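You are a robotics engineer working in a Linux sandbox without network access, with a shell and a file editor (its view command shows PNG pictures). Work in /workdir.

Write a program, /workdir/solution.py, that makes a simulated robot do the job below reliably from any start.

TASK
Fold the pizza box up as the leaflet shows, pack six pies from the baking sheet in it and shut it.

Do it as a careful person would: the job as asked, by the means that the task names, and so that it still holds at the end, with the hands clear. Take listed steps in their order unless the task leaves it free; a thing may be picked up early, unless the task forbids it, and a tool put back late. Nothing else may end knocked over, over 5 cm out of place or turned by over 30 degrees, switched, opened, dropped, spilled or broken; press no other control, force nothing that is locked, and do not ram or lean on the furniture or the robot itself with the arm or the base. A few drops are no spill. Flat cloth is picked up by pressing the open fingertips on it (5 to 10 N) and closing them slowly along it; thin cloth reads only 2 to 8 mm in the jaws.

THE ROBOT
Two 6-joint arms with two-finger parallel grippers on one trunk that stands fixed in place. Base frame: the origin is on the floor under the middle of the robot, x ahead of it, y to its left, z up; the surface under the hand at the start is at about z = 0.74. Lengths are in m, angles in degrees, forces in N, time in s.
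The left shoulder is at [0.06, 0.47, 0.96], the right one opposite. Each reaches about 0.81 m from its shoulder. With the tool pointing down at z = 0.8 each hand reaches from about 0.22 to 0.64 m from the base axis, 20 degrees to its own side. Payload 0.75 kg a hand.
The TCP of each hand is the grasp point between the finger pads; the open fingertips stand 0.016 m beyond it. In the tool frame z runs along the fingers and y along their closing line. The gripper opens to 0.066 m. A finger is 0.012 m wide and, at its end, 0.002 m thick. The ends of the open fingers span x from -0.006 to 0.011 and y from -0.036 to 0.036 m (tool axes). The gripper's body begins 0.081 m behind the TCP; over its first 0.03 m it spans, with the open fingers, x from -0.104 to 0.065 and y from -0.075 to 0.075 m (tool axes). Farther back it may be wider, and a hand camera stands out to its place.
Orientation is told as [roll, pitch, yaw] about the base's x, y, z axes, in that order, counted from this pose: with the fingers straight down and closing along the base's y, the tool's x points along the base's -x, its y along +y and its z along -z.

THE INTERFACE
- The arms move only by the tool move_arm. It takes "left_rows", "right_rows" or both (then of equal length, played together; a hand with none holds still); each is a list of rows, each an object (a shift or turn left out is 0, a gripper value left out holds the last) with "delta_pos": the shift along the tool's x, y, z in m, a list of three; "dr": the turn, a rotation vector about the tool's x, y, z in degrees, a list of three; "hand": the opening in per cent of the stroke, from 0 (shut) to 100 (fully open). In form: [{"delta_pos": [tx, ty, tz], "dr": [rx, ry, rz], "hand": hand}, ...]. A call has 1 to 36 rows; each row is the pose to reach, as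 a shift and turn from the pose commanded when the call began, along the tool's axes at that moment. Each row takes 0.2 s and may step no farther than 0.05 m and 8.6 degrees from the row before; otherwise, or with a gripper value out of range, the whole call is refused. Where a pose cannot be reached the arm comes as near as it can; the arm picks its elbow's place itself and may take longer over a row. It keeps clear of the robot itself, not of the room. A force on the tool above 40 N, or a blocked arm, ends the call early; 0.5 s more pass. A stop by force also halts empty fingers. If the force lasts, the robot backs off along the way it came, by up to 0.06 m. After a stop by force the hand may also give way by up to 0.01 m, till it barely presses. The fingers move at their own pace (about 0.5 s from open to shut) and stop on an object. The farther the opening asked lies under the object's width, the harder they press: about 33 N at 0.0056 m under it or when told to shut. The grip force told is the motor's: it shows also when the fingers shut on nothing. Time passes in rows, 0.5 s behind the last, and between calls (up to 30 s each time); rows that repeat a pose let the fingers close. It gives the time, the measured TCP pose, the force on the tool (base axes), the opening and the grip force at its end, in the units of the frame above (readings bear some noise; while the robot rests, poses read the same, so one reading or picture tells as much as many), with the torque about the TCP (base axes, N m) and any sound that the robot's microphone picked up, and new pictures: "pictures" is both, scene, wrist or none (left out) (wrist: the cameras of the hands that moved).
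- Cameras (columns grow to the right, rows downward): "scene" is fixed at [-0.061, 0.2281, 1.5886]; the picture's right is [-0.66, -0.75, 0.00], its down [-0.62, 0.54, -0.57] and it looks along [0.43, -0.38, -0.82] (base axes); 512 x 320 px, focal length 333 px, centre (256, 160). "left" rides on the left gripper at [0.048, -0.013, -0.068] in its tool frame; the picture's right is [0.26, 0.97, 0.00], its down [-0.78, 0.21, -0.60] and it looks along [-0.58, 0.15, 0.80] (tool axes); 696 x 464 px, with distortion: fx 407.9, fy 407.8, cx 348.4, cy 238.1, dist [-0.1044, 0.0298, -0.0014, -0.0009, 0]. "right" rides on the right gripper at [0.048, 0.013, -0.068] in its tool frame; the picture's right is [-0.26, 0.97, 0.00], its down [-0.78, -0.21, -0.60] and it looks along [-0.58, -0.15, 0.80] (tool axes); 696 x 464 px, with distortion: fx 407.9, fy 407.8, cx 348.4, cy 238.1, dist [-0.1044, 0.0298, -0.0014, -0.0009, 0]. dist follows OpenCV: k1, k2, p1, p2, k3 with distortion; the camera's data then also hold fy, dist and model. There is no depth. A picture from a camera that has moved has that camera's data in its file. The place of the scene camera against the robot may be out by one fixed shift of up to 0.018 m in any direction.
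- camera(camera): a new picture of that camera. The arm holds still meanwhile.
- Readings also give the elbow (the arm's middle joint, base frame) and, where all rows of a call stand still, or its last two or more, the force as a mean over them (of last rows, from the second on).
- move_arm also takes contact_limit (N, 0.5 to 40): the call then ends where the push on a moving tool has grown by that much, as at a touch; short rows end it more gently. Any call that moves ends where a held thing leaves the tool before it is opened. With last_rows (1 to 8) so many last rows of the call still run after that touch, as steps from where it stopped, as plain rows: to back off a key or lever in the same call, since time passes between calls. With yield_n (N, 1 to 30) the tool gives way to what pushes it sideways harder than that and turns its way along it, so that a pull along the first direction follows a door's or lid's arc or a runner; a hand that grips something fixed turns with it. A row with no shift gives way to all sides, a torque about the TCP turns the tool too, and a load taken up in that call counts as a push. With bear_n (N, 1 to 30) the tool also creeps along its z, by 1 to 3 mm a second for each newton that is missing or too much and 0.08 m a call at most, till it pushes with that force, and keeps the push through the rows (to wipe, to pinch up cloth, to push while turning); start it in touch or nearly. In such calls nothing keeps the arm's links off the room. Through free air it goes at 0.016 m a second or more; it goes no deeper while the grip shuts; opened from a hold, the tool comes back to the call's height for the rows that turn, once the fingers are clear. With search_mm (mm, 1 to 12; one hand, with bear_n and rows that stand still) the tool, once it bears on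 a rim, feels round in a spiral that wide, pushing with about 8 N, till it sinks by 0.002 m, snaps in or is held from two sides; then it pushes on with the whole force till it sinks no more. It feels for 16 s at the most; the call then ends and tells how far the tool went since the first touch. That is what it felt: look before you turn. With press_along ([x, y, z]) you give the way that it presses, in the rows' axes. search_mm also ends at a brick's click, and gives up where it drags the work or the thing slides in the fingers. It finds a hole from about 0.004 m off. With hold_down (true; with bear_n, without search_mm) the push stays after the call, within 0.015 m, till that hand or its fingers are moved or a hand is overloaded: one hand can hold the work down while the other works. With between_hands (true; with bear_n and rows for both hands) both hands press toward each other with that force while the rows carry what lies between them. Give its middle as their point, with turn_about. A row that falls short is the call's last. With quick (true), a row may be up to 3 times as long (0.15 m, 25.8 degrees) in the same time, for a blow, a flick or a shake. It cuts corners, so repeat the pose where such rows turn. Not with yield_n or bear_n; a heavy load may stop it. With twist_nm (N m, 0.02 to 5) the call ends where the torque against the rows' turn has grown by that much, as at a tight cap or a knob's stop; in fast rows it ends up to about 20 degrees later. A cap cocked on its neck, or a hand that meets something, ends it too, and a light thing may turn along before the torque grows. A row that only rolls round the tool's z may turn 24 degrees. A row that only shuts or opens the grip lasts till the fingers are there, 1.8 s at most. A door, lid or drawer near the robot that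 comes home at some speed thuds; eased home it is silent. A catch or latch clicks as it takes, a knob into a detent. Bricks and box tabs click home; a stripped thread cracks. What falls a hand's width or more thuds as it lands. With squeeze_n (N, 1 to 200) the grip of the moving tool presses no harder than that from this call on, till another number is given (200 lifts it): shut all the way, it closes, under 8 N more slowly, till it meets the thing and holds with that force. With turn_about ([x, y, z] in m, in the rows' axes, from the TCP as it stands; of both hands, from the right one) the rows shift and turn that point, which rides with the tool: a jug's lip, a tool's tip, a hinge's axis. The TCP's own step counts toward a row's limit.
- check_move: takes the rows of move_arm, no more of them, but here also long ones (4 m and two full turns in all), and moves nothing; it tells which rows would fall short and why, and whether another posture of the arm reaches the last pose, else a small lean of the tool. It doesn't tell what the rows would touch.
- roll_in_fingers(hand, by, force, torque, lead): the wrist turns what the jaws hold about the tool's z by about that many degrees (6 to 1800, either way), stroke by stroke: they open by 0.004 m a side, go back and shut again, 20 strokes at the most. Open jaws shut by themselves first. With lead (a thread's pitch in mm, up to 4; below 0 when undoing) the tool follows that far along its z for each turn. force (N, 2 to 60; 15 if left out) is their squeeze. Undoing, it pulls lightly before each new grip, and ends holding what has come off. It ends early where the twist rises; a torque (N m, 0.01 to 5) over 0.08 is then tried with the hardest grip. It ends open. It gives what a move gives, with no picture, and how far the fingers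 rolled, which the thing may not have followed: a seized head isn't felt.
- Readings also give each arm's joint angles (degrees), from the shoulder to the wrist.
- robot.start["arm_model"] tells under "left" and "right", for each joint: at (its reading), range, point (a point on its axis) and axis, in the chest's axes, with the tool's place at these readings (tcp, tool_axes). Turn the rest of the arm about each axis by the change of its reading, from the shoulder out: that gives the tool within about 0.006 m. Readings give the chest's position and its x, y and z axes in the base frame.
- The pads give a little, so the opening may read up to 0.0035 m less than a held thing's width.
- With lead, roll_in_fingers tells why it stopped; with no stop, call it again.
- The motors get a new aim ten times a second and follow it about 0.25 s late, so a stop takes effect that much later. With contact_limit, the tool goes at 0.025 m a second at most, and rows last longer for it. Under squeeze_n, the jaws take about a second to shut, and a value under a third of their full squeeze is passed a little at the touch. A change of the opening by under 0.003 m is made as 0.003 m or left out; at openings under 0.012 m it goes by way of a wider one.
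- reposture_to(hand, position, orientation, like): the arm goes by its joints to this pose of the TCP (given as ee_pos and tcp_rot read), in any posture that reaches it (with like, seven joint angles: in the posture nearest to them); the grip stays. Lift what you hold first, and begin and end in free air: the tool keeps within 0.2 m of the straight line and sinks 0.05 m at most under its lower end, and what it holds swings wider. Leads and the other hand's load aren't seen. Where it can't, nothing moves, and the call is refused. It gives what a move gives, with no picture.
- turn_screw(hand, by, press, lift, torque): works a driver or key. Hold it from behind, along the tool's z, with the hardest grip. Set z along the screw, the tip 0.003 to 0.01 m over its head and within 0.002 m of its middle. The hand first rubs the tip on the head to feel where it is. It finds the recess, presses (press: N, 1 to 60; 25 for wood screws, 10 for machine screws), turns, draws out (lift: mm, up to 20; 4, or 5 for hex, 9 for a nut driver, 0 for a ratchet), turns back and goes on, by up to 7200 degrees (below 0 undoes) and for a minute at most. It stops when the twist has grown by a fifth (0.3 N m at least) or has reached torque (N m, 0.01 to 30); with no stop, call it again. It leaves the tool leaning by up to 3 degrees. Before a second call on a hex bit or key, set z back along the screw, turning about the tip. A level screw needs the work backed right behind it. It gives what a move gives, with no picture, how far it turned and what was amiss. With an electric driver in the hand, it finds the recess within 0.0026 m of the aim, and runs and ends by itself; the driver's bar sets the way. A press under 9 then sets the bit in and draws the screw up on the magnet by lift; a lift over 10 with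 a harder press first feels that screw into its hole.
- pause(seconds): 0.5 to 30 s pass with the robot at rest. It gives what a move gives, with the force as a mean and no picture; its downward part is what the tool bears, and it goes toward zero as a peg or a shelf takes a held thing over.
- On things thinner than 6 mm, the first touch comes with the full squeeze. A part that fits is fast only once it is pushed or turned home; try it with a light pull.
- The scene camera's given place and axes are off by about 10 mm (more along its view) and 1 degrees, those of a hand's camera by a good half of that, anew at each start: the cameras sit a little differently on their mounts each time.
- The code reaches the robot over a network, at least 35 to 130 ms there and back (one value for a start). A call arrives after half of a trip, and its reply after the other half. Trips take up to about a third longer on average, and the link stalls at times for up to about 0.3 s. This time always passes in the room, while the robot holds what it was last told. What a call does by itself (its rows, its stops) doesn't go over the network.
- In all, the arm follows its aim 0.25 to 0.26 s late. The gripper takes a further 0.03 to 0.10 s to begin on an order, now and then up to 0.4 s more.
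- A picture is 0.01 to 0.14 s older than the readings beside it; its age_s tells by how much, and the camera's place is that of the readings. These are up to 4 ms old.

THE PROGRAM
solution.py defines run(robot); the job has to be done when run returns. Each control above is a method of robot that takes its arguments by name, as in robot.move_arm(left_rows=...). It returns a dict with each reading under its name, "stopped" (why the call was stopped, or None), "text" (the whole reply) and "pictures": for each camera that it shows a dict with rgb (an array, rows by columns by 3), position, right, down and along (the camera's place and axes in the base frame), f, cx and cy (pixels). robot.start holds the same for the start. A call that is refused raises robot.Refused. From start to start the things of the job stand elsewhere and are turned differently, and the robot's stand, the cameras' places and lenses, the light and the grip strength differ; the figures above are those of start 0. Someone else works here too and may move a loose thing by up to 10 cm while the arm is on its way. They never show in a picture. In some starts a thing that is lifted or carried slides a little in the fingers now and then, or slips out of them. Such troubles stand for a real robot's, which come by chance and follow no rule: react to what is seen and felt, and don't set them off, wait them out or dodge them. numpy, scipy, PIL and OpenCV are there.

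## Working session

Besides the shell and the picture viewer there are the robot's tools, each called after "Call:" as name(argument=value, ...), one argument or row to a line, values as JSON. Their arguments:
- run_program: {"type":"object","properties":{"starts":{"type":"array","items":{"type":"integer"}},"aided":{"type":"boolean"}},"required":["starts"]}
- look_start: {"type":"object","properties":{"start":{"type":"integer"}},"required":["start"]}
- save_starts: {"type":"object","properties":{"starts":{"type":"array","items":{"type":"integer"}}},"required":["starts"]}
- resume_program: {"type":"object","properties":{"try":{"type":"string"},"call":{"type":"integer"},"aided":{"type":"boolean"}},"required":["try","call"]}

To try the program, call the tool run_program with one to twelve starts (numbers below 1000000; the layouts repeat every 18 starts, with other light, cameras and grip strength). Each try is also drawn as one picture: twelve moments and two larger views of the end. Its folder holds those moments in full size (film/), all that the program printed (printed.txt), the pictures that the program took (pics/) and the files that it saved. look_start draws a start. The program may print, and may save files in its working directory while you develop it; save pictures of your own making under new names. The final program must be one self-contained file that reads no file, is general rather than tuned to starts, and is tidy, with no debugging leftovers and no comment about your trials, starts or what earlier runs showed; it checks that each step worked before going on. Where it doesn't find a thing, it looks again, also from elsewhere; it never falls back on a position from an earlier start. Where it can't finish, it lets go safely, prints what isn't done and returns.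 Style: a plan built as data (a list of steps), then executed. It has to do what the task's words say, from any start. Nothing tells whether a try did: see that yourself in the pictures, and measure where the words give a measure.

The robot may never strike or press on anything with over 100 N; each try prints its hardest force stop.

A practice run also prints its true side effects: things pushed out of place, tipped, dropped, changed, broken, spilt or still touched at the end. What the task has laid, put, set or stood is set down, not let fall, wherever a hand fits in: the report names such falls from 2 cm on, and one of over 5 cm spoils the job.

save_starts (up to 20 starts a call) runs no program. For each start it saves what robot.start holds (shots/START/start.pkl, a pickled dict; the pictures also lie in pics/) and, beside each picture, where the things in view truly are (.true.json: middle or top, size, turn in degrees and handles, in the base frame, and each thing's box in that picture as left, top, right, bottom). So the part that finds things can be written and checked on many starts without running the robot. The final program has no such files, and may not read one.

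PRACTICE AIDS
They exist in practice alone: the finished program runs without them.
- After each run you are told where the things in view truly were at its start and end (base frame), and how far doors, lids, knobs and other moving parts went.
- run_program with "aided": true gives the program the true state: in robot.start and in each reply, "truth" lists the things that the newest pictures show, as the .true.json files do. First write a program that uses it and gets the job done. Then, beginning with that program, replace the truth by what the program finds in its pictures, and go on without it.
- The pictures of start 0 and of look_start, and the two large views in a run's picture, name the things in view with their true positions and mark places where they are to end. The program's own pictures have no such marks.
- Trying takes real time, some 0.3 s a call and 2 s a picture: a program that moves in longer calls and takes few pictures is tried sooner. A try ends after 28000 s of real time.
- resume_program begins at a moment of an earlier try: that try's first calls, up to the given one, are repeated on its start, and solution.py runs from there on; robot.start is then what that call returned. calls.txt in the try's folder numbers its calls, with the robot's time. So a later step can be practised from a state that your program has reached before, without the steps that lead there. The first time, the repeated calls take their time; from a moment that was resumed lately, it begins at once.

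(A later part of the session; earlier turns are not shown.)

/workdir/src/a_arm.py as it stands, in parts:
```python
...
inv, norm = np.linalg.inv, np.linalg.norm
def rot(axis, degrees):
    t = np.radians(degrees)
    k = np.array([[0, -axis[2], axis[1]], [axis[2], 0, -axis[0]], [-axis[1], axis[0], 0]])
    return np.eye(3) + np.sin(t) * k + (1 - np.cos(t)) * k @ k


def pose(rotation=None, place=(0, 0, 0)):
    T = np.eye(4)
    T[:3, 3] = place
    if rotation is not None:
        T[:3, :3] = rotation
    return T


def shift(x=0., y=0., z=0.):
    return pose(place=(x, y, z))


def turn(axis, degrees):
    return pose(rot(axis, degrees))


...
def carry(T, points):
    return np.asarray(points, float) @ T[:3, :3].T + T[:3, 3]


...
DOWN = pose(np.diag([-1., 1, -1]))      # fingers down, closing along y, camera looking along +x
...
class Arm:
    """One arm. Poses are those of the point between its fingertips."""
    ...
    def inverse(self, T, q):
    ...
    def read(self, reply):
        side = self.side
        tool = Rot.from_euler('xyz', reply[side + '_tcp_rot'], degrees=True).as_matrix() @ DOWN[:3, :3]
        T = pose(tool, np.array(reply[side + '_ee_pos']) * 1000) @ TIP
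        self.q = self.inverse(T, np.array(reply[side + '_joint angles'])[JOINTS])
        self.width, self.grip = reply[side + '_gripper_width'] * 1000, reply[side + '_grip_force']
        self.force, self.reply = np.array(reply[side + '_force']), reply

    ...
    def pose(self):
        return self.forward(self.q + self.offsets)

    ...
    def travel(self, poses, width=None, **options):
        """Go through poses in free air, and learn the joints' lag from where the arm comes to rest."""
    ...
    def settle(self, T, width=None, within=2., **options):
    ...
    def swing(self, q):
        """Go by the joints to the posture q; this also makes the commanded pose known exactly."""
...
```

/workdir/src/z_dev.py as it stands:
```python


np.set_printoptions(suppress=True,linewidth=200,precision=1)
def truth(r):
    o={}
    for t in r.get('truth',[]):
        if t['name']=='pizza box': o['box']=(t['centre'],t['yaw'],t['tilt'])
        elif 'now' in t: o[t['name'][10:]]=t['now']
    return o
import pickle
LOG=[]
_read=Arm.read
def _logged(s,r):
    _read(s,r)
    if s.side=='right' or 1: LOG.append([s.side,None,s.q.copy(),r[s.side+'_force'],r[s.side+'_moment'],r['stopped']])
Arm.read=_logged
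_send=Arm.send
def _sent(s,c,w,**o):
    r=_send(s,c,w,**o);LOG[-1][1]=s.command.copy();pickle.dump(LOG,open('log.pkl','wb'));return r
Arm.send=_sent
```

```bash
cd /workdir; cat src/a_arm.py src/z_dev.py > solution.py; cat >> solution.py <<'EOF'
def run(robot):
    A=Arm(robot,'right');A.offsets=np.array([-0.54,-0.48,0.61,1.76,-0.82,1.05])
    B=pose(rot(Z,-1.92),(368.3,-277,741.2));name='left side';sg=1
    C=B@shift(101.6,0,0)
    def hand(p,lean,w): return C@pose(place=p)@turn(Y,-lean)@shift(w/2)@turn(Z,90*sg)@DOWN
    def tip(s): return carry(inv(C)@A.pose,[0,s*sg*A.width/2,0])
    def show(tag):
        T=inv(C)@A.pose;a=tip(1);b=tip(-1);t=truth(A.reply);bx=(carry(inv(C),np.array(t['box'][0])*1000)[0]+101.6) if 'box' in t else 0
        print(f"{tag} in {a[0]-bx:.1f} {a[2]:.1f} out {b[0]-bx:.1f} {b[2]:.1f} l{np.degrees(np.arctan2(T[0,2],-T[2,2])):.1f} F{A.force[0]:.0f},{A.force[2]:.0f} w{A.width:.1f} g{A.grip} bx{bx:.0f} a{t.get(name)} {A.reply['stopped'] or ''}")
    def bear(rows,F,**kw):
        A.read(robot.move_arm(right_rows=rows,bear_n=F,hold_down=True,press_along=(A.pose[:3,:3].T@-Z).tolist(),**kw))
    def roll(r,F,inward=0,h=None,**kw):
        n=int(np.ceil(abs(r)/3));s=np.sign((A.pose[:3,:3].T@-C[:3,1])[0]);d=A.pose[:3,:3].T@-C[:3,0]*inward/1000
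        bear([dict(dr=[s*r*(i+1)/n,0,0],delta_pos=(d*(i+1)/n).tolist(),**({} if h is None else {'hand':h/.66})) for i in range(n)],F,turn_about=[.0035,A.width/2000,.016],**kw)
    A.swing(A.inverse(hand((-8,0,70),-2.5,66),A.q));A.travel([hand((-8,0,30),-2.5,66)],66,pictures='wrist')
    A.settle(hand((-11,0,9),-2.5,66),66,step=8,angle=5);show('hover')
    d=(A.pose[:3,:3].T@-C[:3,0]*.006).tolist()
    bear([{'delta_pos':d}]*8,25);show('bear')
    bear([{'hand':65,'delta_pos':d}]*6,25,squeeze_n=14);show('close')
    roll(6,25,2);show('roll')
    bear([{'hand':60}]*4,25,squeeze_n=25);show('harder')
    for r in (5,5,5,5,10): roll(r,25,1);show('roll')
    bear([{'hand':100}]*3,10);show('open')
    roll(-36,10,8);show('back')
    bear([{}]*3,25);show('bear')
    bear([{'hand':55}]*6,25,squeeze_n=20);show('close')
    for r in (10,10,15): roll(r,25,2);show('roll')
    bear([{'hand':100}]*3,10);show('open')
    roll(-35,10,5);show('back')
    bear([{}]*3,25,squeeze_n=200);show('bear')
    for w in (48,42,36,30,24,15,0):
        d=(A.pose[:3,:3].T@-C[:3,0]*(A.width-max(w,3))/2000).tolist()
        bear([{'hand':w/.66,'delta_pos':d}]*2,22);show('shut')
    for r in (10,10,5): roll(r,15);show('over')
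    bear([{'hand':50}]*3,8,pictures='both');show('open')
    A.read(robot.move_arm(right_rows=[{'delta_pos':[0,0,-.02*i]} for i in (1,2,3,4)],pictures='both'));show('up')
    A.read(robot.pause(seconds=20));show('later')
EOF
```

```text
(no output)
```

Call:
run_program(
  starts=[0],
  aided=true,
)

```text
start 0: the program ran to its end; ended at 75 s after 35 calls; force stops 1, the hardest at 40 N; side effects: none; picture: runs/013_start0/film.png
truly, at the start (base frame, m): pizza box middle [0.368, -0.277, 0.741], turned 178.0 degrees; pie middle [0.316, 0.184, 0.755], turned -74.0 degrees; pizza box inside top [0.368, -0.279, 0.743], turned 178.0 degrees; pie middle [0.413, 0.118, 0.755], turned 138.0 degrees; pie middle [0.479, 0.215, 0.755], turned -148.0 degrees; pie middle [0.331, 0.102, 0.755], turned 175.0 degrees; pie middle [0.494, 0.134, 0.755], turned 101.0 degrees; pie middle [0.397, 0.2, 0.755], turned -111.0 degrees; baking sheet middle [0.405, 0.159, 0.744], turned 101.0 degrees; pizza box front wall middle [0.373, -0.145, 0.741], turned to -0.0 degrees (shut 90.0, open 0.0); pizza box wall top middle [0.374, -0.116, 0.741], turned to -0.0 degrees (shut 90.0, open 0.0); pizza box right front ear middle [0.246, -0.14, 0.741], turned to -0.0 degrees (shut 90.0, open 0.0); pizza box inner wall middle [0.375, -0.088, 0.741], turned to 0.0 degrees (shut 90.0, open 0.0); pizza box right side middle [0.241, -0.273, 0.741], turned to 0.0 degrees (shut 90.0, open 0.0); pizza box left front ear middle [0.5, -0.149, 0.741], turned to -0.0 degrees (shut 90.0, open 0.0); pizza box left side middle [0.495, -0.281, 0.741], turned to 0.0 degrees (shut 90.0, open 0.0)
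truly, at the end (base frame, m): pizza box middle [0.313, -0.288, 0.742], turned -177.0 degrees; pie middle [0.316, 0.184, 0.755], turned -74.0 degrees; pizza box inside top [0.313, -0.29, 0.743], turned -177.0 degrees; pie middle [0.413, 0.118, 0.755], turned 138.0 degrees; pie middle [0.479, 0.215, 0.755], turned -148.0 degrees; pie middle [0.331, 0.102, 0.755], turned 175.0 degrees; pie middle [0.494, 0.134, 0.755], turned 101.0 degrees; pie middle [0.397, 0.2, 0.755], turned -111.0 degrees; pizza box left side middle [0.44, -0.282, 0.743], turned to 3.6 degrees (shut 90.0, open 0.0); pizza box left front ear middle [0.433, -0.149, 0.743], turned to 0.2 degrees (shut 90.0, open 0.0); pizza box back wall middle [0.32, -0.42, 0.741], turned to -0.0 degrees (shut 90.0, open 0.0); pizza box front wall middle [0.306, -0.156, 0.742], turned to 0.1 degrees (shut 90.0, open 0.0); pizza box wall top middle [0.304, -0.127, 0.742], turned to -0.0 degrees (shut 90.0, open 0.0); pizza box inner wall middle [0.303, -0.099, 0.742], turned to -0.0 degrees (shut 90.0, open 0.0); pizza box right side middle [0.186, -0.295, 0.742], turned to 0.0 degrees (shut 90.0, open 0.0); pizza box right back ear middle [0.193, -0.426, 0.742], turned to 0.1 degrees (shut 90.0, open 0.0)
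truly, parts that move: pizza box front wall turns from 90 (shut) to 0 (open) degrees: -0 at the start, -0 to 0.2 on the way, 0.1 at the end; pizza box wall top turns from 90 (shut) to 0 (open) degrees: -0 at the start, -0 to -0 on the way, -0 at the end; pizza box right front ear turns from 90 (shut) to 0 (open) degrees: -0 at the start, -0 to -0 on the way, -0 at the end; pizza box inner wall turns from 90 (shut) to 0 (open) degrees: 0 at the start, 0 to 0 on the way, -0 at the end; pizza box right side turns from 90 (shut) to 0 (open) degrees: 0 at the start, 0 to 0 on the way, 0 at the end; pizza box left front ear turns from 90 (shut) to 0 (open) degrees: -0 at the start, -0 to 0.2 on the way, 0.2 at the end; pizza box left side turns from 90 (shut) to 0 (open) degrees: 0 at the start, 0 to 12 on the way, 3.6 at the end; pizza box left back ear turns from 90 (shut) to 0 (open) degrees: 0 at the start, 0 to 0.2 on the way, 0.2 at the end
hover in -10.3 8.6 out 55.5 5.9 l-2.3 F0,2 w65.9 g0.0 bx-0 a0.0 
bear in -14.0 2.9 out 51.9 0.6 l-2.0 F-4,24 w65.9 g0.3 bx-0 a0.0 
close in -14.1 2.9 out 51.4 1.4 l-1.3 F4,20 w65.5 g11.4 bx-0 a0.9 
roll in -13.8 2.8 out 51.1 8.3 l4.9 F-0,32 w65.2 g12.0 bx-0 a9.1 
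harder in -9.0 2.9 out 31.2 6.2 l4.7 F-4,27 w40.3 g2.8 bx3 a0.2 
roll in -9.2 2.8 out 30.2 9.5 l9.6 F-5,28 w40.0 g1.6 bx3 a0.2 
roll in -8.9 3.0 out 29.4 13.0 l14.7 F-5,26 w39.6 g0.3 bx3 a0.2 
roll in -10.4 3.2 out 26.5 16.6 l20.0 F-3,26 w39.2 g0.0 bx4 a0.2 
roll in -10.5 3.3 out 24.7 19.8 l25.1 F-5,28 w38.9 g0.1 bx4 a0.2 
roll in -11.0 3.1 out 20.3 25.0 l35.0 F-6,27 w38.2 g0.0 bx4 a0.2 
open in -11.4 3.3 out 40.5 40.3 l35.4 F8,12 w63.7 g0.0 bx-1 a0.2 
back in -12.0 2.9 out 53.2 2.5 l-0.4 F2,12 w65.2 g0.1 bx-12 a0.2 
bear in -11.6 2.8 out 54.3 2.2 l-0.5 F-2,28 w65.9 g0.0 bx-12 a0.2 
close in -12.4 2.8 out 50.5 1.9 l-0.8 F2,24 w63.0 g18.5 bx-11 a0.2 
roll in -12.3 3.0 out 49.2 13.1 l9.3 F-0,31 w62.3 g18.8 bx-11 a12.0 
roll in -8.3 3.1 out 26.1 15.0 l19.1 F-4,22 w36.4 g0.0 bx-9 a4.1 
roll in -9.0 3.2 out 20.4 22.8 l33.7 F-1,21 w35.3 g0.0 bx-9 a4.1 
open in -10.4 3.5 out 42.1 39.6 l34.5 F10,13 w63.7 g0.0 bx-13 a4.1 
back in -11.1 3.0 out 54.1 2.9 l-0.1 F2,14 w65.2 g0.1 bx-21 a4.1 
bear in -10.8 2.8 out 55.1 2.3 l-0.4 F-1,28 w65.9 g0.1 bx-21 a4.1 
shut in -1.8 2.8 out 51.1 3.5 l0.8 F9,20 w52.9 g16.5 bx-24 a5.4 
shut in 5.9 3.7 out 52.0 4.4 l0.9 F-1,-1 w46.1 g2.4 bx-28 a5.7 stopped in row 2 (right hand): the force on the tool passed its limit at 40 N (the readings are from after the stop); the commanded pose is now the measured one
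shut in 13.7 4.0 out 50.8 5.0 l1.6 F6,7 w37.1 g3.8 bx-31 a5.0 
shut in 20.4 2.9 out 50.3 4.1 l2.3 F5,12 w29.9 g0.0 bx-34 a0.0 
shut in 21.4 2.6 out 45.9 3.6 l2.5 F-3,27 w24.5 g2.6 bx-34 a0.1 
shut in 20.8 2.9 out 35.6 3.5 l2.6 F1,19 w14.8 g0.1 bx-32 a0.1 
shut in 20.0 2.8 out 20.0 2.8 l3.0 F3,18 w0.0 g25.4 bx-29 a0.1 
over in 19.7 3.0 out 19.7 3.0 l12.7 F2,16 w0.0 g25.7 bx-29 a0.1 
over in 19.3 3.0 out 19.3 3.0 l22.4 F3,15 w0.0 g26.0 bx-29 a0.1 
over in 19.0 2.8 out 19.0 2.8 l27.3 F4,15 w0.0 g25.7 bx-29 a0.1 
open in 17.9 3.5 out 45.2 18.0 l28.1 F8,9 w31.0 g0.1 bx-36 a0.1 
up in -17.8 55.6 out 12.1 69.7 l25.3 F5,-5 w33.1 g0.0 bx-55 a3.6 
later in -19.5 56.5 out 10.4 70.6 l25.3 F2,-3 w33.1 g0.1 bx-55 a3.6
```

```bash
cd /workdir
cat src/a_arm.py src/z_dev.py > solution.py; cat >> solution.py <<'EOF'
def run(robot):
    A=Arm(robot,'right');A.offsets=np.array([-0.54,-0.48,0.61,1.76,-0.82,1.05])
    B=pose(rot(Z,-1.92),(368.3,-277,741.2));name='left side';sg=1
    C=B@shift(101.6,0,0)
    def hand(p,lean,w): return C@pose(place=p)@turn(Y,-lean)@shift(w/2)@turn(Z,90*sg)@DOWN
    def tip(s): return carry(inv(C)@A.pose,[0,s*sg*A.width/2,0])
    def show(tag):
        T=inv(C)@A.pose;a=tip(1);b=tip(-1);t=truth(A.reply);bx=(carry(inv(C),np.array(t['box'][0])*1000)[0]+101.6) if 'box' in t else 0
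        print(f"{tag} in {a[0]-bx:.1f} {a[2]:.1f} out {b[0]-bx:.1f} {b[2]:.1f} l{np.degrees(np.arctan2(T[0,2],-T[2,2])):.1f} F{A.force[0]:.0f},{A.force[2]:.0f} w{A.width:.1f} g{A.grip} bx{bx:.0f} a{t.get(name)} {(A.reply['stopped'] or '')[:20]}")
    def bear(rows,F,**kw):
        A.read(robot.move_arm(right_rows=rows,bear_n=F,hold_down=True,press_along=(A.pose[:3,:3].T@-Z).tolist(),**kw))
    inw=lambda mm: A.pose[:3,:3].T@-C[:3,0]*mm/1000
    def roll(r,F,inward=0,h=None,**kw):
        n=int(np.ceil(abs(r)/3));s=np.sign((A.pose[:3,:3].T@-C[:3,1])[0]);d=inw(inward)
        bear([dict(dr=[s*r*(i+1)/n,0,0],delta_pos=(d*min(1,(i+1)/4)).tolist(),**({} if h is None else {'hand':h/.66})) for i in range(n)],F,turn_about=[.0035,A.width/2000,.016],**kw)
    def place():
        nonlocal C
        t=truth(A.reply)
        if 'box' in t: C=pose(rot(Z,t['box'][1]%360-180),np.r_[np.array(t['box'][0][:2])*1000,741.2])@shift(101.6,0,0)
        A.swing(A.inverse(hand((-6,0,50),-3,66),A.q));A.travel([hand((-6,0,20),-3,66)],66,pictures='wrist')
        A.settle(hand((-6,0,9),-3.5,66),66,step=8,angle=5)
        bear([{'delta_pos':inw(4).tolist()}]*8,24);show('bear')
    def up(): A.read(robot.move_arm(right_rows=[{'delta_pos':(A.pose[:3,:3].T@Z*.02*i).tolist()} for i in (1,2,3)]));print('  set',truth(A.reply).get(name))
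    for k in range(4):
        place()
        bear([{'hand':45,'delta_pos':inw(10).tolist()}]*6,24,squeeze_n=21);show('close')
        roll(38,24,10);show('roll')
        bear([{'hand':100}]*3,10);show('open');up()
        if truth(A.reply)[name]>40: break
    place()
    for w in (48,42,36,30,24,15,0):
        bear([{'hand':w/.66,'delta_pos':inw((A.width-max(w,3))/2).tolist()}]*2,18,squeeze_n=200);show('shut')
    for r in (15,15): roll(r,12);show('over')
    bear([{'hand':70}]*3,8,pictures='both');show('open');up()
    A.read(robot.pause(seconds=20));show('later')
EOF
```

```text
(no output)
```

Call:
run_program(
  starts=[0],
  aided=true,
)

```text
start 0: the program ran to its end; ended at 99 s after 54 calls; force stops 3, the hardest at 46 N; side effects: none; picture: runs/014_start0/film.png
truly, at the start (base frame, m): pizza box middle [0.368, -0.277, 0.741], turned 178.0 degrees; pie middle [0.316, 0.184, 0.755], turned -74.0 degrees; pizza box inside top [0.368, -0.279, 0.743], turned 178.0 degrees; pie middle [0.413, 0.118, 0.755], turned 138.0 degrees; pie middle [0.479, 0.215, 0.755], turned -148.0 degrees; pie middle [0.331, 0.102, 0.755], turned 175.0 degrees; pie middle [0.494, 0.134, 0.755], turned 101.0 degrees; pie middle [0.397, 0.2, 0.755], turned -111.0 degrees; baking sheet middle [0.405, 0.159, 0.744], turned 101.0 degrees; pizza box front wall middle [0.373, -0.145, 0.741], turned to -0.0 degrees (shut 90.0, open 0.0); pizza box wall top middle [0.374, -0.116, 0.741], turned to -0.0 degrees (shut 90.0, open 0.0); pizza box right front ear middle [0.246, -0.14, 0.741], turned to -0.0 degrees (shut 90.0, open 0.0); pizza box inner wall middle [0.375, -0.088, 0.741], turned to 0.0 degrees (shut 90.0, open 0.0); pizza box right side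 middle [0.241, -0.273, 0.741], turned to 0.0 degrees (shut 90.0, open 0.0); pizza box left front ear middle [0.5, -0.149, 0.741], turned to -0.0 degrees (shut 90.0, open 0.0); pizza box left side middle [0.495, -0.281, 0.741], turned to 0.0 degrees (shut 90.0, open 0.0)
truly, at the end (base frame, m): pizza box middle [0.316, -0.289, 0.742], turned 179.0 degrees; pie middle [0.316, 0.184, 0.755], turned -74.0 degrees; pizza box inside top [0.316, -0.29, 0.743], turned 179.0 degrees; pie middle [0.413, 0.118, 0.755], turned 138.0 degrees; pie middle [0.479, 0.215, 0.755], turned -148.0 degrees; pie middle [0.331, 0.102, 0.755], turned 175.0 degrees; pie middle [0.494, 0.134, 0.755], turned 101.0 degrees; pie middle [0.397, 0.2, 0.755], turned -111.0 degrees; pizza box left side middle [0.431, -0.291, 0.764], turned to 59.0 degrees (shut 90.0, open 0.0); pizza box left front ear middle [0.433, -0.158, 0.763], turned to -0.0 degrees (shut 90.0, open 0.0); pizza box left back ear middle [0.428, -0.423, 0.763], turned to 0.1 degrees (shut 90.0, open 0.0); pizza box front wall middle [0.319, -0.157, 0.742], turned to 0.1 degrees (shut 90.0, open 0.0); pizza box back wall middle [0.314, -0.421, 0.742], turned to 0.0 degrees (shut 90.0, open 0.0); pizza box wall top middle [0.319, -0.128, 0.742], turned to -0.0 degrees (shut 90.0, open 0.0); pizza box inner wall middle [0.32, -0.099, 0.742], turned to -0.0 degrees (shut 90.0, open 0.0); pizza box right side middle [0.189, -0.286, 0.741], turned to -0.0 degrees (shut 90.0, open 0.0)
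truly, parts that move: pizza box front wall turns from 90 (shut) to 0 (open) degrees: -0 at the start, -0 to 0.2 on the way, 0.1 at the end; pizza box wall top turns from 90 (shut) to 0 (open) degrees: -0 at the start, -0 to -0 on the way, -0 at the end; pizza box right front ear turns from 90 (shut) to 0 (open) degrees: -0 at the start, -0 to -0 on the way, -0 at the end; pizza box inner wall turns from 90 (shut) to 0 (open) degrees: 0 at the start, 0 to 0 on the way, -0 at the end; pizza box right side turns from 90 (shut) to 0 (open) degrees: 0 at the start, 0 to 0 on the way, -0 at the end; pizza box left front ear turns from 90 (shut) to 0 (open) degrees: -0 at the start, -0 to -0 on the way, -0 at the end; pizza box left side turns from 90 (shut) to 0 (open) degrees: 0 at the start, 0 to 114.7 on the way, 59 at the end; pizza box left back ear turns from 90 (shut) to 0 (open) degrees: 0 at the start, 0 to 0.1 on the way, 0.1 at the end
bear in -2.5 2.6 out 63.4 0.4 l-1.9 F-12,29 w65.9 g0.4 bx-0 a0.0 
close in -3.2 2.7 out 52.2 0.9 l-1.9 F-4,2 w55.4 g0.7 bx5 a0.1 stopped in row 2 (ri
roll in -3.8 3.3 out 41.5 38.3 l37.7 F-10,25 w57.2 g0.1 bx4 a0.1 
open in -4.8 3.4 out 46.7 42.6 l37.2 F2,10 w64.8 g0.0 bx2 a0.1 
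  set 0.1
bear in -4.1 3.0 out 59.6 -0.2 l-2.8 F-14,28 w63.7 g0.1 bx0 a0.1 
close in -1.8 2.9 out 51.0 1.8 l-1.2 F5,18 w52.9 g19.8 bx2 a1.3 
roll in 0.3 3.4 out 23.1 19.9 l36.1 F-5,25 w28.1 g0.0 bx1 a7.3 
open in -0.8 3.4 out 49.8 41.6 l37.0 F10,14 w63.4 g0.0 bx-5 a7.3 
  set 7.3
bear in -3.8 2.5 out 60.3 -0.3 l-2.5 F-14,28 w64.1 g0.1 bx-0 a7.3 
close in 2.1 2.5 out 50.3 1.7 l-1.0 F4,19 w48.2 g19.2 bx1 a9.2 
roll in 0.3 3.0 out 37.9 32.0 l37.6 F-1,30 w47.5 g17.5 bx1 a48.2 
open in 2.8 6.0 out 47.1 42.1 l39.1 F-0,0 w57.2 g0.1 bx1 a19.2 stopped in row 1 (ri
  set 19.2
bear in -2.3 2.7 out 61.3 -0.1 l-2.5 F-5,23 w63.7 g0.0 bx-0 a19.2 
close in 1.7 2.8 out 46.2 1.8 l-1.3 F0,24 w44.6 g19.7 bx2 a20.4 
roll in -0.5 3.2 out 34.7 30.1 l37.4 F-0,28 w44.3 g17.6 bx2 a59.8 
open in -0.9 3.4 out 50.0 44.7 l39.0 F-1,4 w65.5 g0.1 bx2 a26.0 stopped in row 1 (ri
  set 26.0
bear in -3.4 2.6 out 62.0 -0.1 l-2.4 F-12,30 w65.5 g0.0 bx-0 a26.0 
shut in -3.6 2.9 out 44.3 1.8 l-1.3 F6,14 w47.9 g0.7 bx8 a26.5 
shut in 0.4 2.8 out 44.3 2.4 l-0.6 F6,18 w43.9 g6.6 bx6 a27.6 
shut in 4.3 5.1 out 42.1 5.3 l0.3 F9,18 w37.8 g20.3 bx6 a31.5 
shut in 5.4 6.2 out 41.0 6.6 l0.7 F12,20 w35.6 g17.6 bx5 a33.8 
shut in 9.4 10.1 out 38.2 10.8 l1.4 F13,22 w28.8 g29.3 bx3 a40.3 
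shut in 10.2 13.0 out 33.2 13.5 l1.2 F10,27 w23.0 g29.9 bx-3 a48.4 
shut in 0.0 3.8 out 2.2 3.8 l-1.4 F5,12 w2.2 g33.4 bx-7 a86.6 
over in -0.7 3.6 out 1.1 4.0 l13.2 F2,14 w1.8 g32.7 bx-7 a101.6 
over in -2.2 3.2 out -0.2 4.3 l28.2 F3,10 w2.2 g32.5 bx-7 a114.7 
open in -3.4 3.3 out 35.6 24.8 l28.9 F7,11 w44.6 g0.1 bx-18 a59.1 
  set 59.0
later in -7.7 45.7 out 33.9 66.3 l26.3 F1,-3 w46.4 g0.1 bx-29 a59.0
```

```bash
cd /workdir
tail -3 runs/014_start0/calls.txt; cat src/a_arm.py src/z_dev.py > solution.py; cat >> solution.py <<'EOF'
def run(robot):
    robot.start.setdefault('arm_model',pickle.load(open('/workdir/shots/0/start.pkl','rb'))['arm_model'])
    A=Arm(robot,'right');A.offsets=np.array([-0.54,-0.48,0.61,1.76,-0.82,1.05])
    name='left side';sg=1
    C=pose(rot(Z,-1),(316,-289,741.2))@shift(101.6,0,0)
    def hand(p,lean,w): return C@pose(place=p)@turn(Y,-lean)@shift(w/2)@turn(Z,90*sg)@DOWN
    def tip(s): return carry(inv(C)@A.pose,[0,s*sg*A.width/2,0])
    def show(tag):
        T=inv(C)@A.pose;a=tip(1);b=tip(-1);t=truth(A.reply);bx=(carry(inv(C),np.array(t['box'][0])*1000)[0]+101.6) if 'box' in t else 0
        print(f"{tag} in {a[0]-bx:.1f} {a[2]:.1f} out {b[0]-bx:.1f} {b[2]:.1f} l{np.degrees(np.arctan2(T[0,2],-T[2,2])):.1f} F{A.force[0]:.0f},{A.force[2]:.0f} w{A.width:.1f} g{A.grip} bx{bx:.0f} a{t.get(name)} {(A.reply['stopped'] or '')[:20]}")
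    def bear(rows,F,**kw):
        A.read(robot.move_arm(right_rows=rows,bear_n=F,hold_down=True,press_along=(A.pose[:3,:3].T@-Z).tolist(),**kw))
    inw=lambda mm: A.pose[:3,:3].T@-C[:3,0]*mm/1000
    def roll(r,F,inward=0,h=None,**kw):
        n=int(np.ceil(abs(r)/3));s=np.sign((A.pose[:3,:3].T@-C[:3,1])[0]);d=inw(inward)
        bear([dict(dr=[s*r*(i+1)/n,0,0],delta_pos=(d*min(1,(i+1)/4)).tolist(),**({} if h is None else {'hand':h/.66})) for i in range(n)],F,turn_about=[.0035,A.width/2000,.016],**kw)
    def place(a,w,F):
        nonlocal C
        t=truth(A.reply)
        if 'box' in t: C=pose(rot(Z,t['box'][1]%360-180),np.r_[np.array(t['box'][0][:2])*1000,741.2])@shift(101.6,0,0)
        A.swing(A.inverse(hand((-a,0,80),0,w),A.q));A.travel([hand((-a,0,70),0,w)],w,pictures='wrist')
        A.settle(hand((-a,0,9),0,w),w,step=12,angle=5)
        bear([{'delta_pos':inw(6).tolist()}]*8,F);show('bear')
    def up(): A.read(robot.move_arm(right_rows=[{'delta_pos':[0,0,-.02*i]} for i in (1,2,3,4)]));print('  set',truth(A.reply).get(name))
    place(5,40,15)
    for n in (3,6,9,12,15,18,22):
        bear([{'hand':0,'delta_pos':inw(2).tolist()}]*8,15,squeeze_n=n);show('sq')
    bear([{'hand':0}]*3,12,squeeze_n=200)
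    for r in (30,12,8): roll(r,10);show('over')
    robot.pause(seconds=15);roll(-45,8);show('back')
    bear([{'hand':60}]*3,4);up()
    place(40,66,22);roll(36,22);show('lean')
    for w in (56,46,36,26,16,6):
        bear([{'hand':w/.66,'delta_pos':(A.pose[:3,:3].T@A.pose[:3,1]*(A.width-w)/2000).tolist()}]*2,16,squeeze_n=200);show('shut')
    bear([{'hand':100,'delta_pos':[0,-.025,0]}]*3,8,pictures='both');show('open');roll(-30,8);up()
EOF
```

```text
52 77.5 s move_arm
53 78.6 s move_arm
54 99.2 s pause
```

Call:
resume_program(
  try="runs/014_start0",
  call=54,
  aided=true,
)

```text
start 0: the program ran to its end; ended at 170 s after 34 calls; force stops 3, the hardest at 46 N; side effects: none; picture: runs/015_start0/film.png
truly, at the start (base frame, m): pizza box middle [0.368, -0.277, 0.741], turned 178.0 degrees; pie middle [0.316, 0.184, 0.755], turned -74.0 degrees; pizza box inside top [0.368, -0.279, 0.743], turned 178.0 degrees; pie middle [0.413, 0.118, 0.755], turned 138.0 degrees; pie middle [0.479, 0.215, 0.755], turned -148.0 degrees; pie middle [0.331, 0.102, 0.755], turned 175.0 degrees; pie middle [0.494, 0.134, 0.755], turned 101.0 degrees; pie middle [0.397, 0.2, 0.755], turned -111.0 degrees; baking sheet middle [0.405, 0.159, 0.744], turned 101.0 degrees; pizza box front wall middle [0.373, -0.145, 0.741], turned to -0.0 degrees (shut 90.0, open 0.0); pizza box wall top middle [0.374, -0.116, 0.741], turned to -0.0 degrees (shut 90.0, open 0.0); pizza box right front ear middle [0.246, -0.14, 0.741], turned to -0.0 degrees (shut 90.0, open 0.0); pizza box inner wall middle [0.375, -0.088, 0.741], turned to 0.0 degrees (shut 90.0, open 0.0); pizza box right side middle [0.241, -0.273, 0.741], turned to 0.0 degrees (shut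 90.0, open 0.0); pizza box left front ear middle [0.5, -0.149, 0.741], turned to -0.0 degrees (shut 90.0, open 0.0); pizza box left side middle [0.495, -0.281, 0.741], turned to 0.0 degrees (shut 90.0, open 0.0)
truly, at the end (base frame, m): pizza box middle [0.293, -0.297, 0.742], turned -179.0 degrees; pie middle [0.316, 0.184, 0.755], turned -74.0 degrees; pizza box inside top [0.293, -0.299, 0.743], turned -179.0 degrees; pie middle [0.413, 0.118, 0.755], turned 138.0 degrees; pie middle [0.479, 0.215, 0.755], turned -148.0 degrees; pie middle [0.331, 0.102, 0.755], turned 175.0 degrees; pie middle [0.494, 0.134, 0.755], turned 101.0 degrees; pie middle [0.397, 0.2, 0.755], turned -111.0 degrees; pizza box left side middle [0.398, -0.296, 0.767], turned to 81.8 degrees (shut 90.0, open 0.0); pizza box left front ear middle [0.397, -0.163, 0.767], turned to -0.2 degrees (shut 90.0, open 0.0); pizza box back wall middle [0.295, -0.429, 0.741], turned to -0.0 degrees (shut 90.0, open 0.0); pizza box front wall middle [0.292, -0.165, 0.742], turned to 0.0 degrees (shut 90.0, open 0.0); pizza box wall top middle [0.292, -0.136, 0.742], turned to -0.0 degrees (shut 90.0, open 0.0); pizza box inner wall middle [0.291, -0.107, 0.742], turned to -0.0 degrees (shut 90.0, open 0.0); pizza box left lid wing middle [0.413, -0.558, 0.742], turned to 0.1 degrees (shut 90.0, open 0.0); pizza box lid middle [0.296, -0.556, 0.741], turned to -0.0 degrees (shut 90.0, open 0.0)
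truly, parts that move: pizza box front wall turns from 90 (shut) to 0 (open) degrees: -0 at the start, -0 to 0.2 on the way, 0 at the end; pizza box wall top turns from 90 (shut) to 0 (open) degrees: -0 at the start, -0.1 to -0 on the way, -0 at the end; pizza box right front ear turns from 90 (shut) to 0 (open) degrees: -0 at the start, -0 to -0 on the way, -0 at the end; pizza box inner wall turns from 90 (shut) to 0 (open) degrees: 0 at the start, 0 to 0 on the way, -0 at the end; pizza box right side turns from 90 (shut) to 0 (open) degrees: 0 at the start, 0 to 0.1 on the way, 0.1 at the end; pizza box left front ear turns from 90 (shut) to 0 (open) degrees: -0 at the start, -7.1 to -0 on the way, -0.2 at the end; pizza box left side turns from 90 (shut) to 0 (open) degrees: 0 at the start, 0 to 140.2 on the way, 81.8 at the end; pizza box left back ear turns from 90 (shut) to 0 (open) degrees: 0 at the start, -7.2 to 0.1 on the way, -0.2 at the end
bear in -6.9 2.7 out 33.8 2.8 l0.1 F-2,13 w40.7 g1.7 bx-0 a59.0 
sq in -6.6 2.6 out 22.6 2.6 l0.0 F-2,14 w29.2 g3.2 bx2 a60.5 
sq in -6.1 2.6 out 18.4 2.6 l0.0 F-3,16 w24.5 g3.5 bx2 a65.7 
sq in -3.3 2.7 out 3.2 2.7 l-0.1 F-5,16 w6.5 g5.6 bx4 a83.0 
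sq in -1.0 2.7 out 1.2 2.7 l0.0 F-2,19 w2.2 g16.7 bx4 a87.7 
sq in -1.1 2.7 out 1.1 2.7 l0.2 F-0,17 w2.2 g17.3 bx4 a87.9 
sq in -1.0 2.8 out 1.2 2.8 l0.6 F2,17 w2.2 g17.1 bx4 a88.4 
sq in -1.2 2.8 out 1.0 2.9 l1.1 F2,17 w2.2 g19.6 bx4 a90.0 
over in -2.0 2.9 out 0.5 4.4 l30.2 F4,13 w2.9 g32.9 bx3 a112.9 
over in -2.7 3.4 out 3.7 9.2 l42.2 F7,14 w8.6 g32.8 bx2 a118.1 
over in -3.1 3.4 out -1.6 5.1 l49.4 F-0,10 w2.2 g33.3 bx0 a134.7 
back in -0.5 5.2 out 1.3 5.3 l5.9 F-6,16 w1.8 g32.9 bx0 a95.5 
  set 80.6
bear in -42.3 2.6 out 23.6 3.1 l0.4 F-3,20 w65.9 g0.5 bx-0 a80.6 
lean in -43.6 2.9 out 9.1 41.3 l36.1 F-11,28 w65.2 g0.1 bx-0 a88.1 
shut in -41.3 3.2 out 3.4 35.9 l36.2 F3,12 w55.4 g0.1 bx1 a97.0 
shut in -39.5 2.9 out -2.8 30.2 l36.6 F-0,19 w45.7 g0.0 bx1 a107.1 
shut in -37.4 3.6 out -9.6 24.2 l36.6 F6,11 w34.6 g0.1 bx1 a117.2 
shut in -34.5 3.3 out -13.8 18.9 l37.0 F3,19 w25.9 g0.6 bx-0 a129.7 
shut in -29.2 6.1 out -16.1 16.3 l38.1 F6,17 w16.6 g6.9 bx-0 a138.0 
shut in -24.5 9.8 out -17.1 15.7 l38.7 F11,17 w9.4 g9.1 bx-1 a140.2 
open in -33.0 3.2 out 17.0 42.1 l37.9 F4,18 w63.4 g0.1 bx-3 a81.9 
  set 81.8
```

```bash
cd /workdir; python3 - <<'EOF'
s=open('solution.py').read()
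i=s.index("    place(5,40,15)")
s=s[:i]+'''    place(4,40,12)
    def free(tag):
        bear([{'hand':75,'delta_pos':inw(-22).tolist()}]*3,6);show(tag)
    def grab(): bear([{'hand':0,'delta_pos':inw(22).tolist()}]*6,12,squeeze_n=200)
    for r,secs in ((0,30),(30,0),(30,5),(30,15),(30,30),(30,90),(48,0),(48,30)):
        grab()
        if r: roll(r,10)
        a=truth(A.reply)[name]
        while secs>0: A.read(robot.pause(seconds=min(30,secs)));secs-=30
        b=truth(A.reply)[name]
        if r: roll(-r,8)
        free(f'held {a} {b}')
    up()
'''
open('solution.py','w').write(s)
EOF
```

```text
(no output)
```

Call:
resume_program(
  try="runs/014_start0",
  call=54,
  aided=true,
)

```text
start 0: the program ran to its end; ended at 377 s after 43 calls; force stops 1, the hardest at 70 N; side effects: none; picture: runs/016_start0/film.png
truly, at the start (base frame, m): pizza box middle [0.368, -0.277, 0.741], turned 178.0 degrees; pie middle [0.316, 0.184, 0.755], turned -74.0 degrees; pizza box inside top [0.368, -0.279, 0.743], turned 178.0 degrees; pie middle [0.413, 0.118, 0.755], turned 138.0 degrees; pie middle [0.479, 0.215, 0.755], turned -148.0 degrees; pie middle [0.331, 0.102, 0.755], turned 175.0 degrees; pie middle [0.494, 0.134, 0.755], turned 101.0 degrees; pie middle [0.397, 0.2, 0.755], turned -111.0 degrees; baking sheet middle [0.405, 0.159, 0.744], turned 101.0 degrees; pizza box front wall middle [0.373, -0.145, 0.741], turned to -0.0 degrees (shut 90.0, open 0.0); pizza box wall top middle [0.374, -0.116, 0.741], turned to -0.0 degrees (shut 90.0, open 0.0); pizza box right front ear middle [0.246, -0.14, 0.741], turned to -0.0 degrees (shut 90.0, open 0.0); pizza box inner wall middle [0.375, -0.088, 0.741], turned to 0.0 degrees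 (shut 90.0, open 0.0); pizza box right side middle [0.241, -0.273, 0.741], turned to 0.0 degrees (shut 90.0, open 0.0); pizza box left front ear middle [0.5, -0.149, 0.741], turned to -0.0 degrees (shut 90.0, open 0.0); pizza box left side middle [0.495, -0.281, 0.741], turned to 0.0 degrees (shut 90.0, open 0.0)
truly, at the end (base frame, m): pizza box middle [0.319, -0.284, 0.742], turned 179.0 degrees; pie middle [0.316, 0.184, 0.755], turned -74.0 degrees; pizza box inside top [0.319, -0.286, 0.743], turned 179.0 degrees; pie middle [0.413, 0.118, 0.755], turned 138.0 degrees; pie middle [0.479, 0.215, 0.755], turned -148.0 degrees; pie middle [0.331, 0.102, 0.755], turned 175.0 degrees; pie middle [0.494, 0.134, 0.755], turned 101.0 degrees; pie middle [0.397, 0.2, 0.755], turned -111.0 degrees; pizza box left side middle [0.426, -0.286, 0.767], turned to 78.3 degrees (shut 90.0, open 0.0); pizza box left front ear middle [0.428, -0.153, 0.766], turned to -0.2 degrees (shut 90.0, open 0.0); pizza box left back ear middle [0.424, -0.418, 0.766], turned to -0.2 degrees (shut 90.0, open 0.0); pizza box front wall middle [0.321, -0.152, 0.742], turned to 0.2 degrees (shut 90.0, open 0.0); pizza box back wall middle [0.317, -0.416, 0.742], turned to 0.0 degrees (shut 90.0, open 0.0); pizza box wall top middle [0.322, -0.123, 0.742], turned to -0.1 degrees (shut 90.0, open 0.0); pizza box inner wall middle [0.322, -0.095, 0.742], turned to -0.0 degrees (shut 90.0, open 0.0); pizza box right side middle [0.192, -0.282, 0.741], turned to -0.1 degrees (shut 90.0, open 0.0)
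truly, parts that move: pizza box front wall turns from 90 (shut) to 0 (open) degrees: -0 at the start, -0 to 0.2 on the way, 0.2 at the end; pizza box wall top turns from 90 (shut) to 0 (open) degrees: -0 at the start, -0.1 to -0 on the way, -0.1 at the end; pizza box right front ear turns from 90 (shut) to 0 (open) degrees: -0 at the start, -0 to -0 on the way, -0 at the end; pizza box inner wall turns from 90 (shut) to 0 (open) degrees: 0 at the start, 0 to 0 on the way, -0 at the end; pizza box right side turns from 90 (shut) to 0 (open) degrees: 0 at the start, -0.1 to 0 on the way, -0.1 at the end; pizza box left front ear turns from 90 (shut) to 0 (open) degrees: -0 at the start, -0.4 to -0 on the way, -0.2 at the end; pizza box left side turns from 90 (shut) to 0 (open) degrees: 0 at the start, 0 to 134.1 on the way, 78.3 at the end; pizza box left back ear turns from 90 (shut) to 0 (open) degrees: 0.1 at the start, -0.3 to 0.1 on the way, -0.2 at the end
bear in -10.0 2.7 out 30.7 3.0 l0.4 F1,10 w40.7 g0.6 bx-0 a59.0 
held 90.9 91.0 in -5.0 2.5 out 46.0 2.1 l-0.5 F-14,24 w51.1 g5.0 bx-18 a59.1 
held 112.3 112.3 in -6.9 2.7 out 43.1 2.2 l-0.5 F-10,12 w50.0 g2.6 bx-14 a61.3 
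held 112.6 115.1 in -5.4 2.6 out 45.0 2.3 l-0.3 F-9,11 w50.4 g2.6 bx-14 a66.8 
held 113.0 116.9 in -6.6 2.5 out 43.8 2.2 l-0.3 F-8,13 w50.4 g2.2 bx-12 a68.7 
held 113.3 118.2 in -6.3 2.7 out 43.7 2.6 l-0.2 F-10,14 w50.0 g2.2 bx-11 a69.7 
held 113.6 119.1 in -7.2 2.5 out 42.5 2.4 l-0.2 F-8,10 w49.7 g1.9 bx-10 a70.3 
held 134.1 134.1 in -11.0 2.5 out 39.4 2.0 l-0.6 F-10,15 w50.4 g3.0 bx-6 a73.8 
held 132.4 132.7 in -9.9 2.8 out 40.4 2.2 l-0.7 F-7,11 w50.4 g1.3 bx3 a78.3 
  set 78.3
```

```bash
cd /workdir; ls; ls runs dev src
```

```text
dev
pics
runs
shots
solution.py
src
start0
dev:
L0.pkl
base0.py
base1.py
base2.py
boxposes.npy
cal0.pkl
cal2.pkl
cal7.pkl
fing.py
fing2.py
flat.py
geo.py
hy.py
hy2.py
kin.py
lag.py
outl.py
top.py
vis0.py

runs:
002_start0
003_start0
003_start2
003_start7
004_start0
005_start0
006_start0
007_start0
008_start0
009_start0
010_start0
011_start0
012_start0
013_start0
014_start0
015_start0
016_start0

src:
a_arm.py
z_dev.py
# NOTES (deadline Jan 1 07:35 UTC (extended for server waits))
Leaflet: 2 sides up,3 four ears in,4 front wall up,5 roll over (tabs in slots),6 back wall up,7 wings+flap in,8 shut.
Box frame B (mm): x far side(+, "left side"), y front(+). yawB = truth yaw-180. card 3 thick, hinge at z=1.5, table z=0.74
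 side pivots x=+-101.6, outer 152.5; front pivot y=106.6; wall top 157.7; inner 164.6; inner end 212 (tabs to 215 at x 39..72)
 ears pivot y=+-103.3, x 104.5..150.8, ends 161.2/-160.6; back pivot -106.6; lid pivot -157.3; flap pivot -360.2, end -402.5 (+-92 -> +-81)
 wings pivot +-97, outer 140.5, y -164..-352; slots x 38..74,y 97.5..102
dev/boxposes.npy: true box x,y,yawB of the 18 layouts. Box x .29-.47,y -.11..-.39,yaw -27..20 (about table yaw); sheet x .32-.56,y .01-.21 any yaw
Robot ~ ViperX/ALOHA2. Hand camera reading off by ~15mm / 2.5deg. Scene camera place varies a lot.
Arm FK at q=0 (right): waist z at (.06,-.47), shoulder z=.96 axis y, elbow +(.0595,0,.3) axis y, roll z, wrist pitch at +.3 (y), roll z, TCP +.2; tool axes = identity. left: mirrored (axes 0,3,5 negated)
Hand cam mount truly off by up to 13 mm (calibrate from fingertips in picture); joint offsets up to 5 deg; offsets-only model leaves ~1.2mm/0.2deg.
dev/flat.py: outline of blank + edge fit (works). runs/003_start{0,7,2}/log.pkl: calibration pictures (last 4: opening 75,50,25,0)
```

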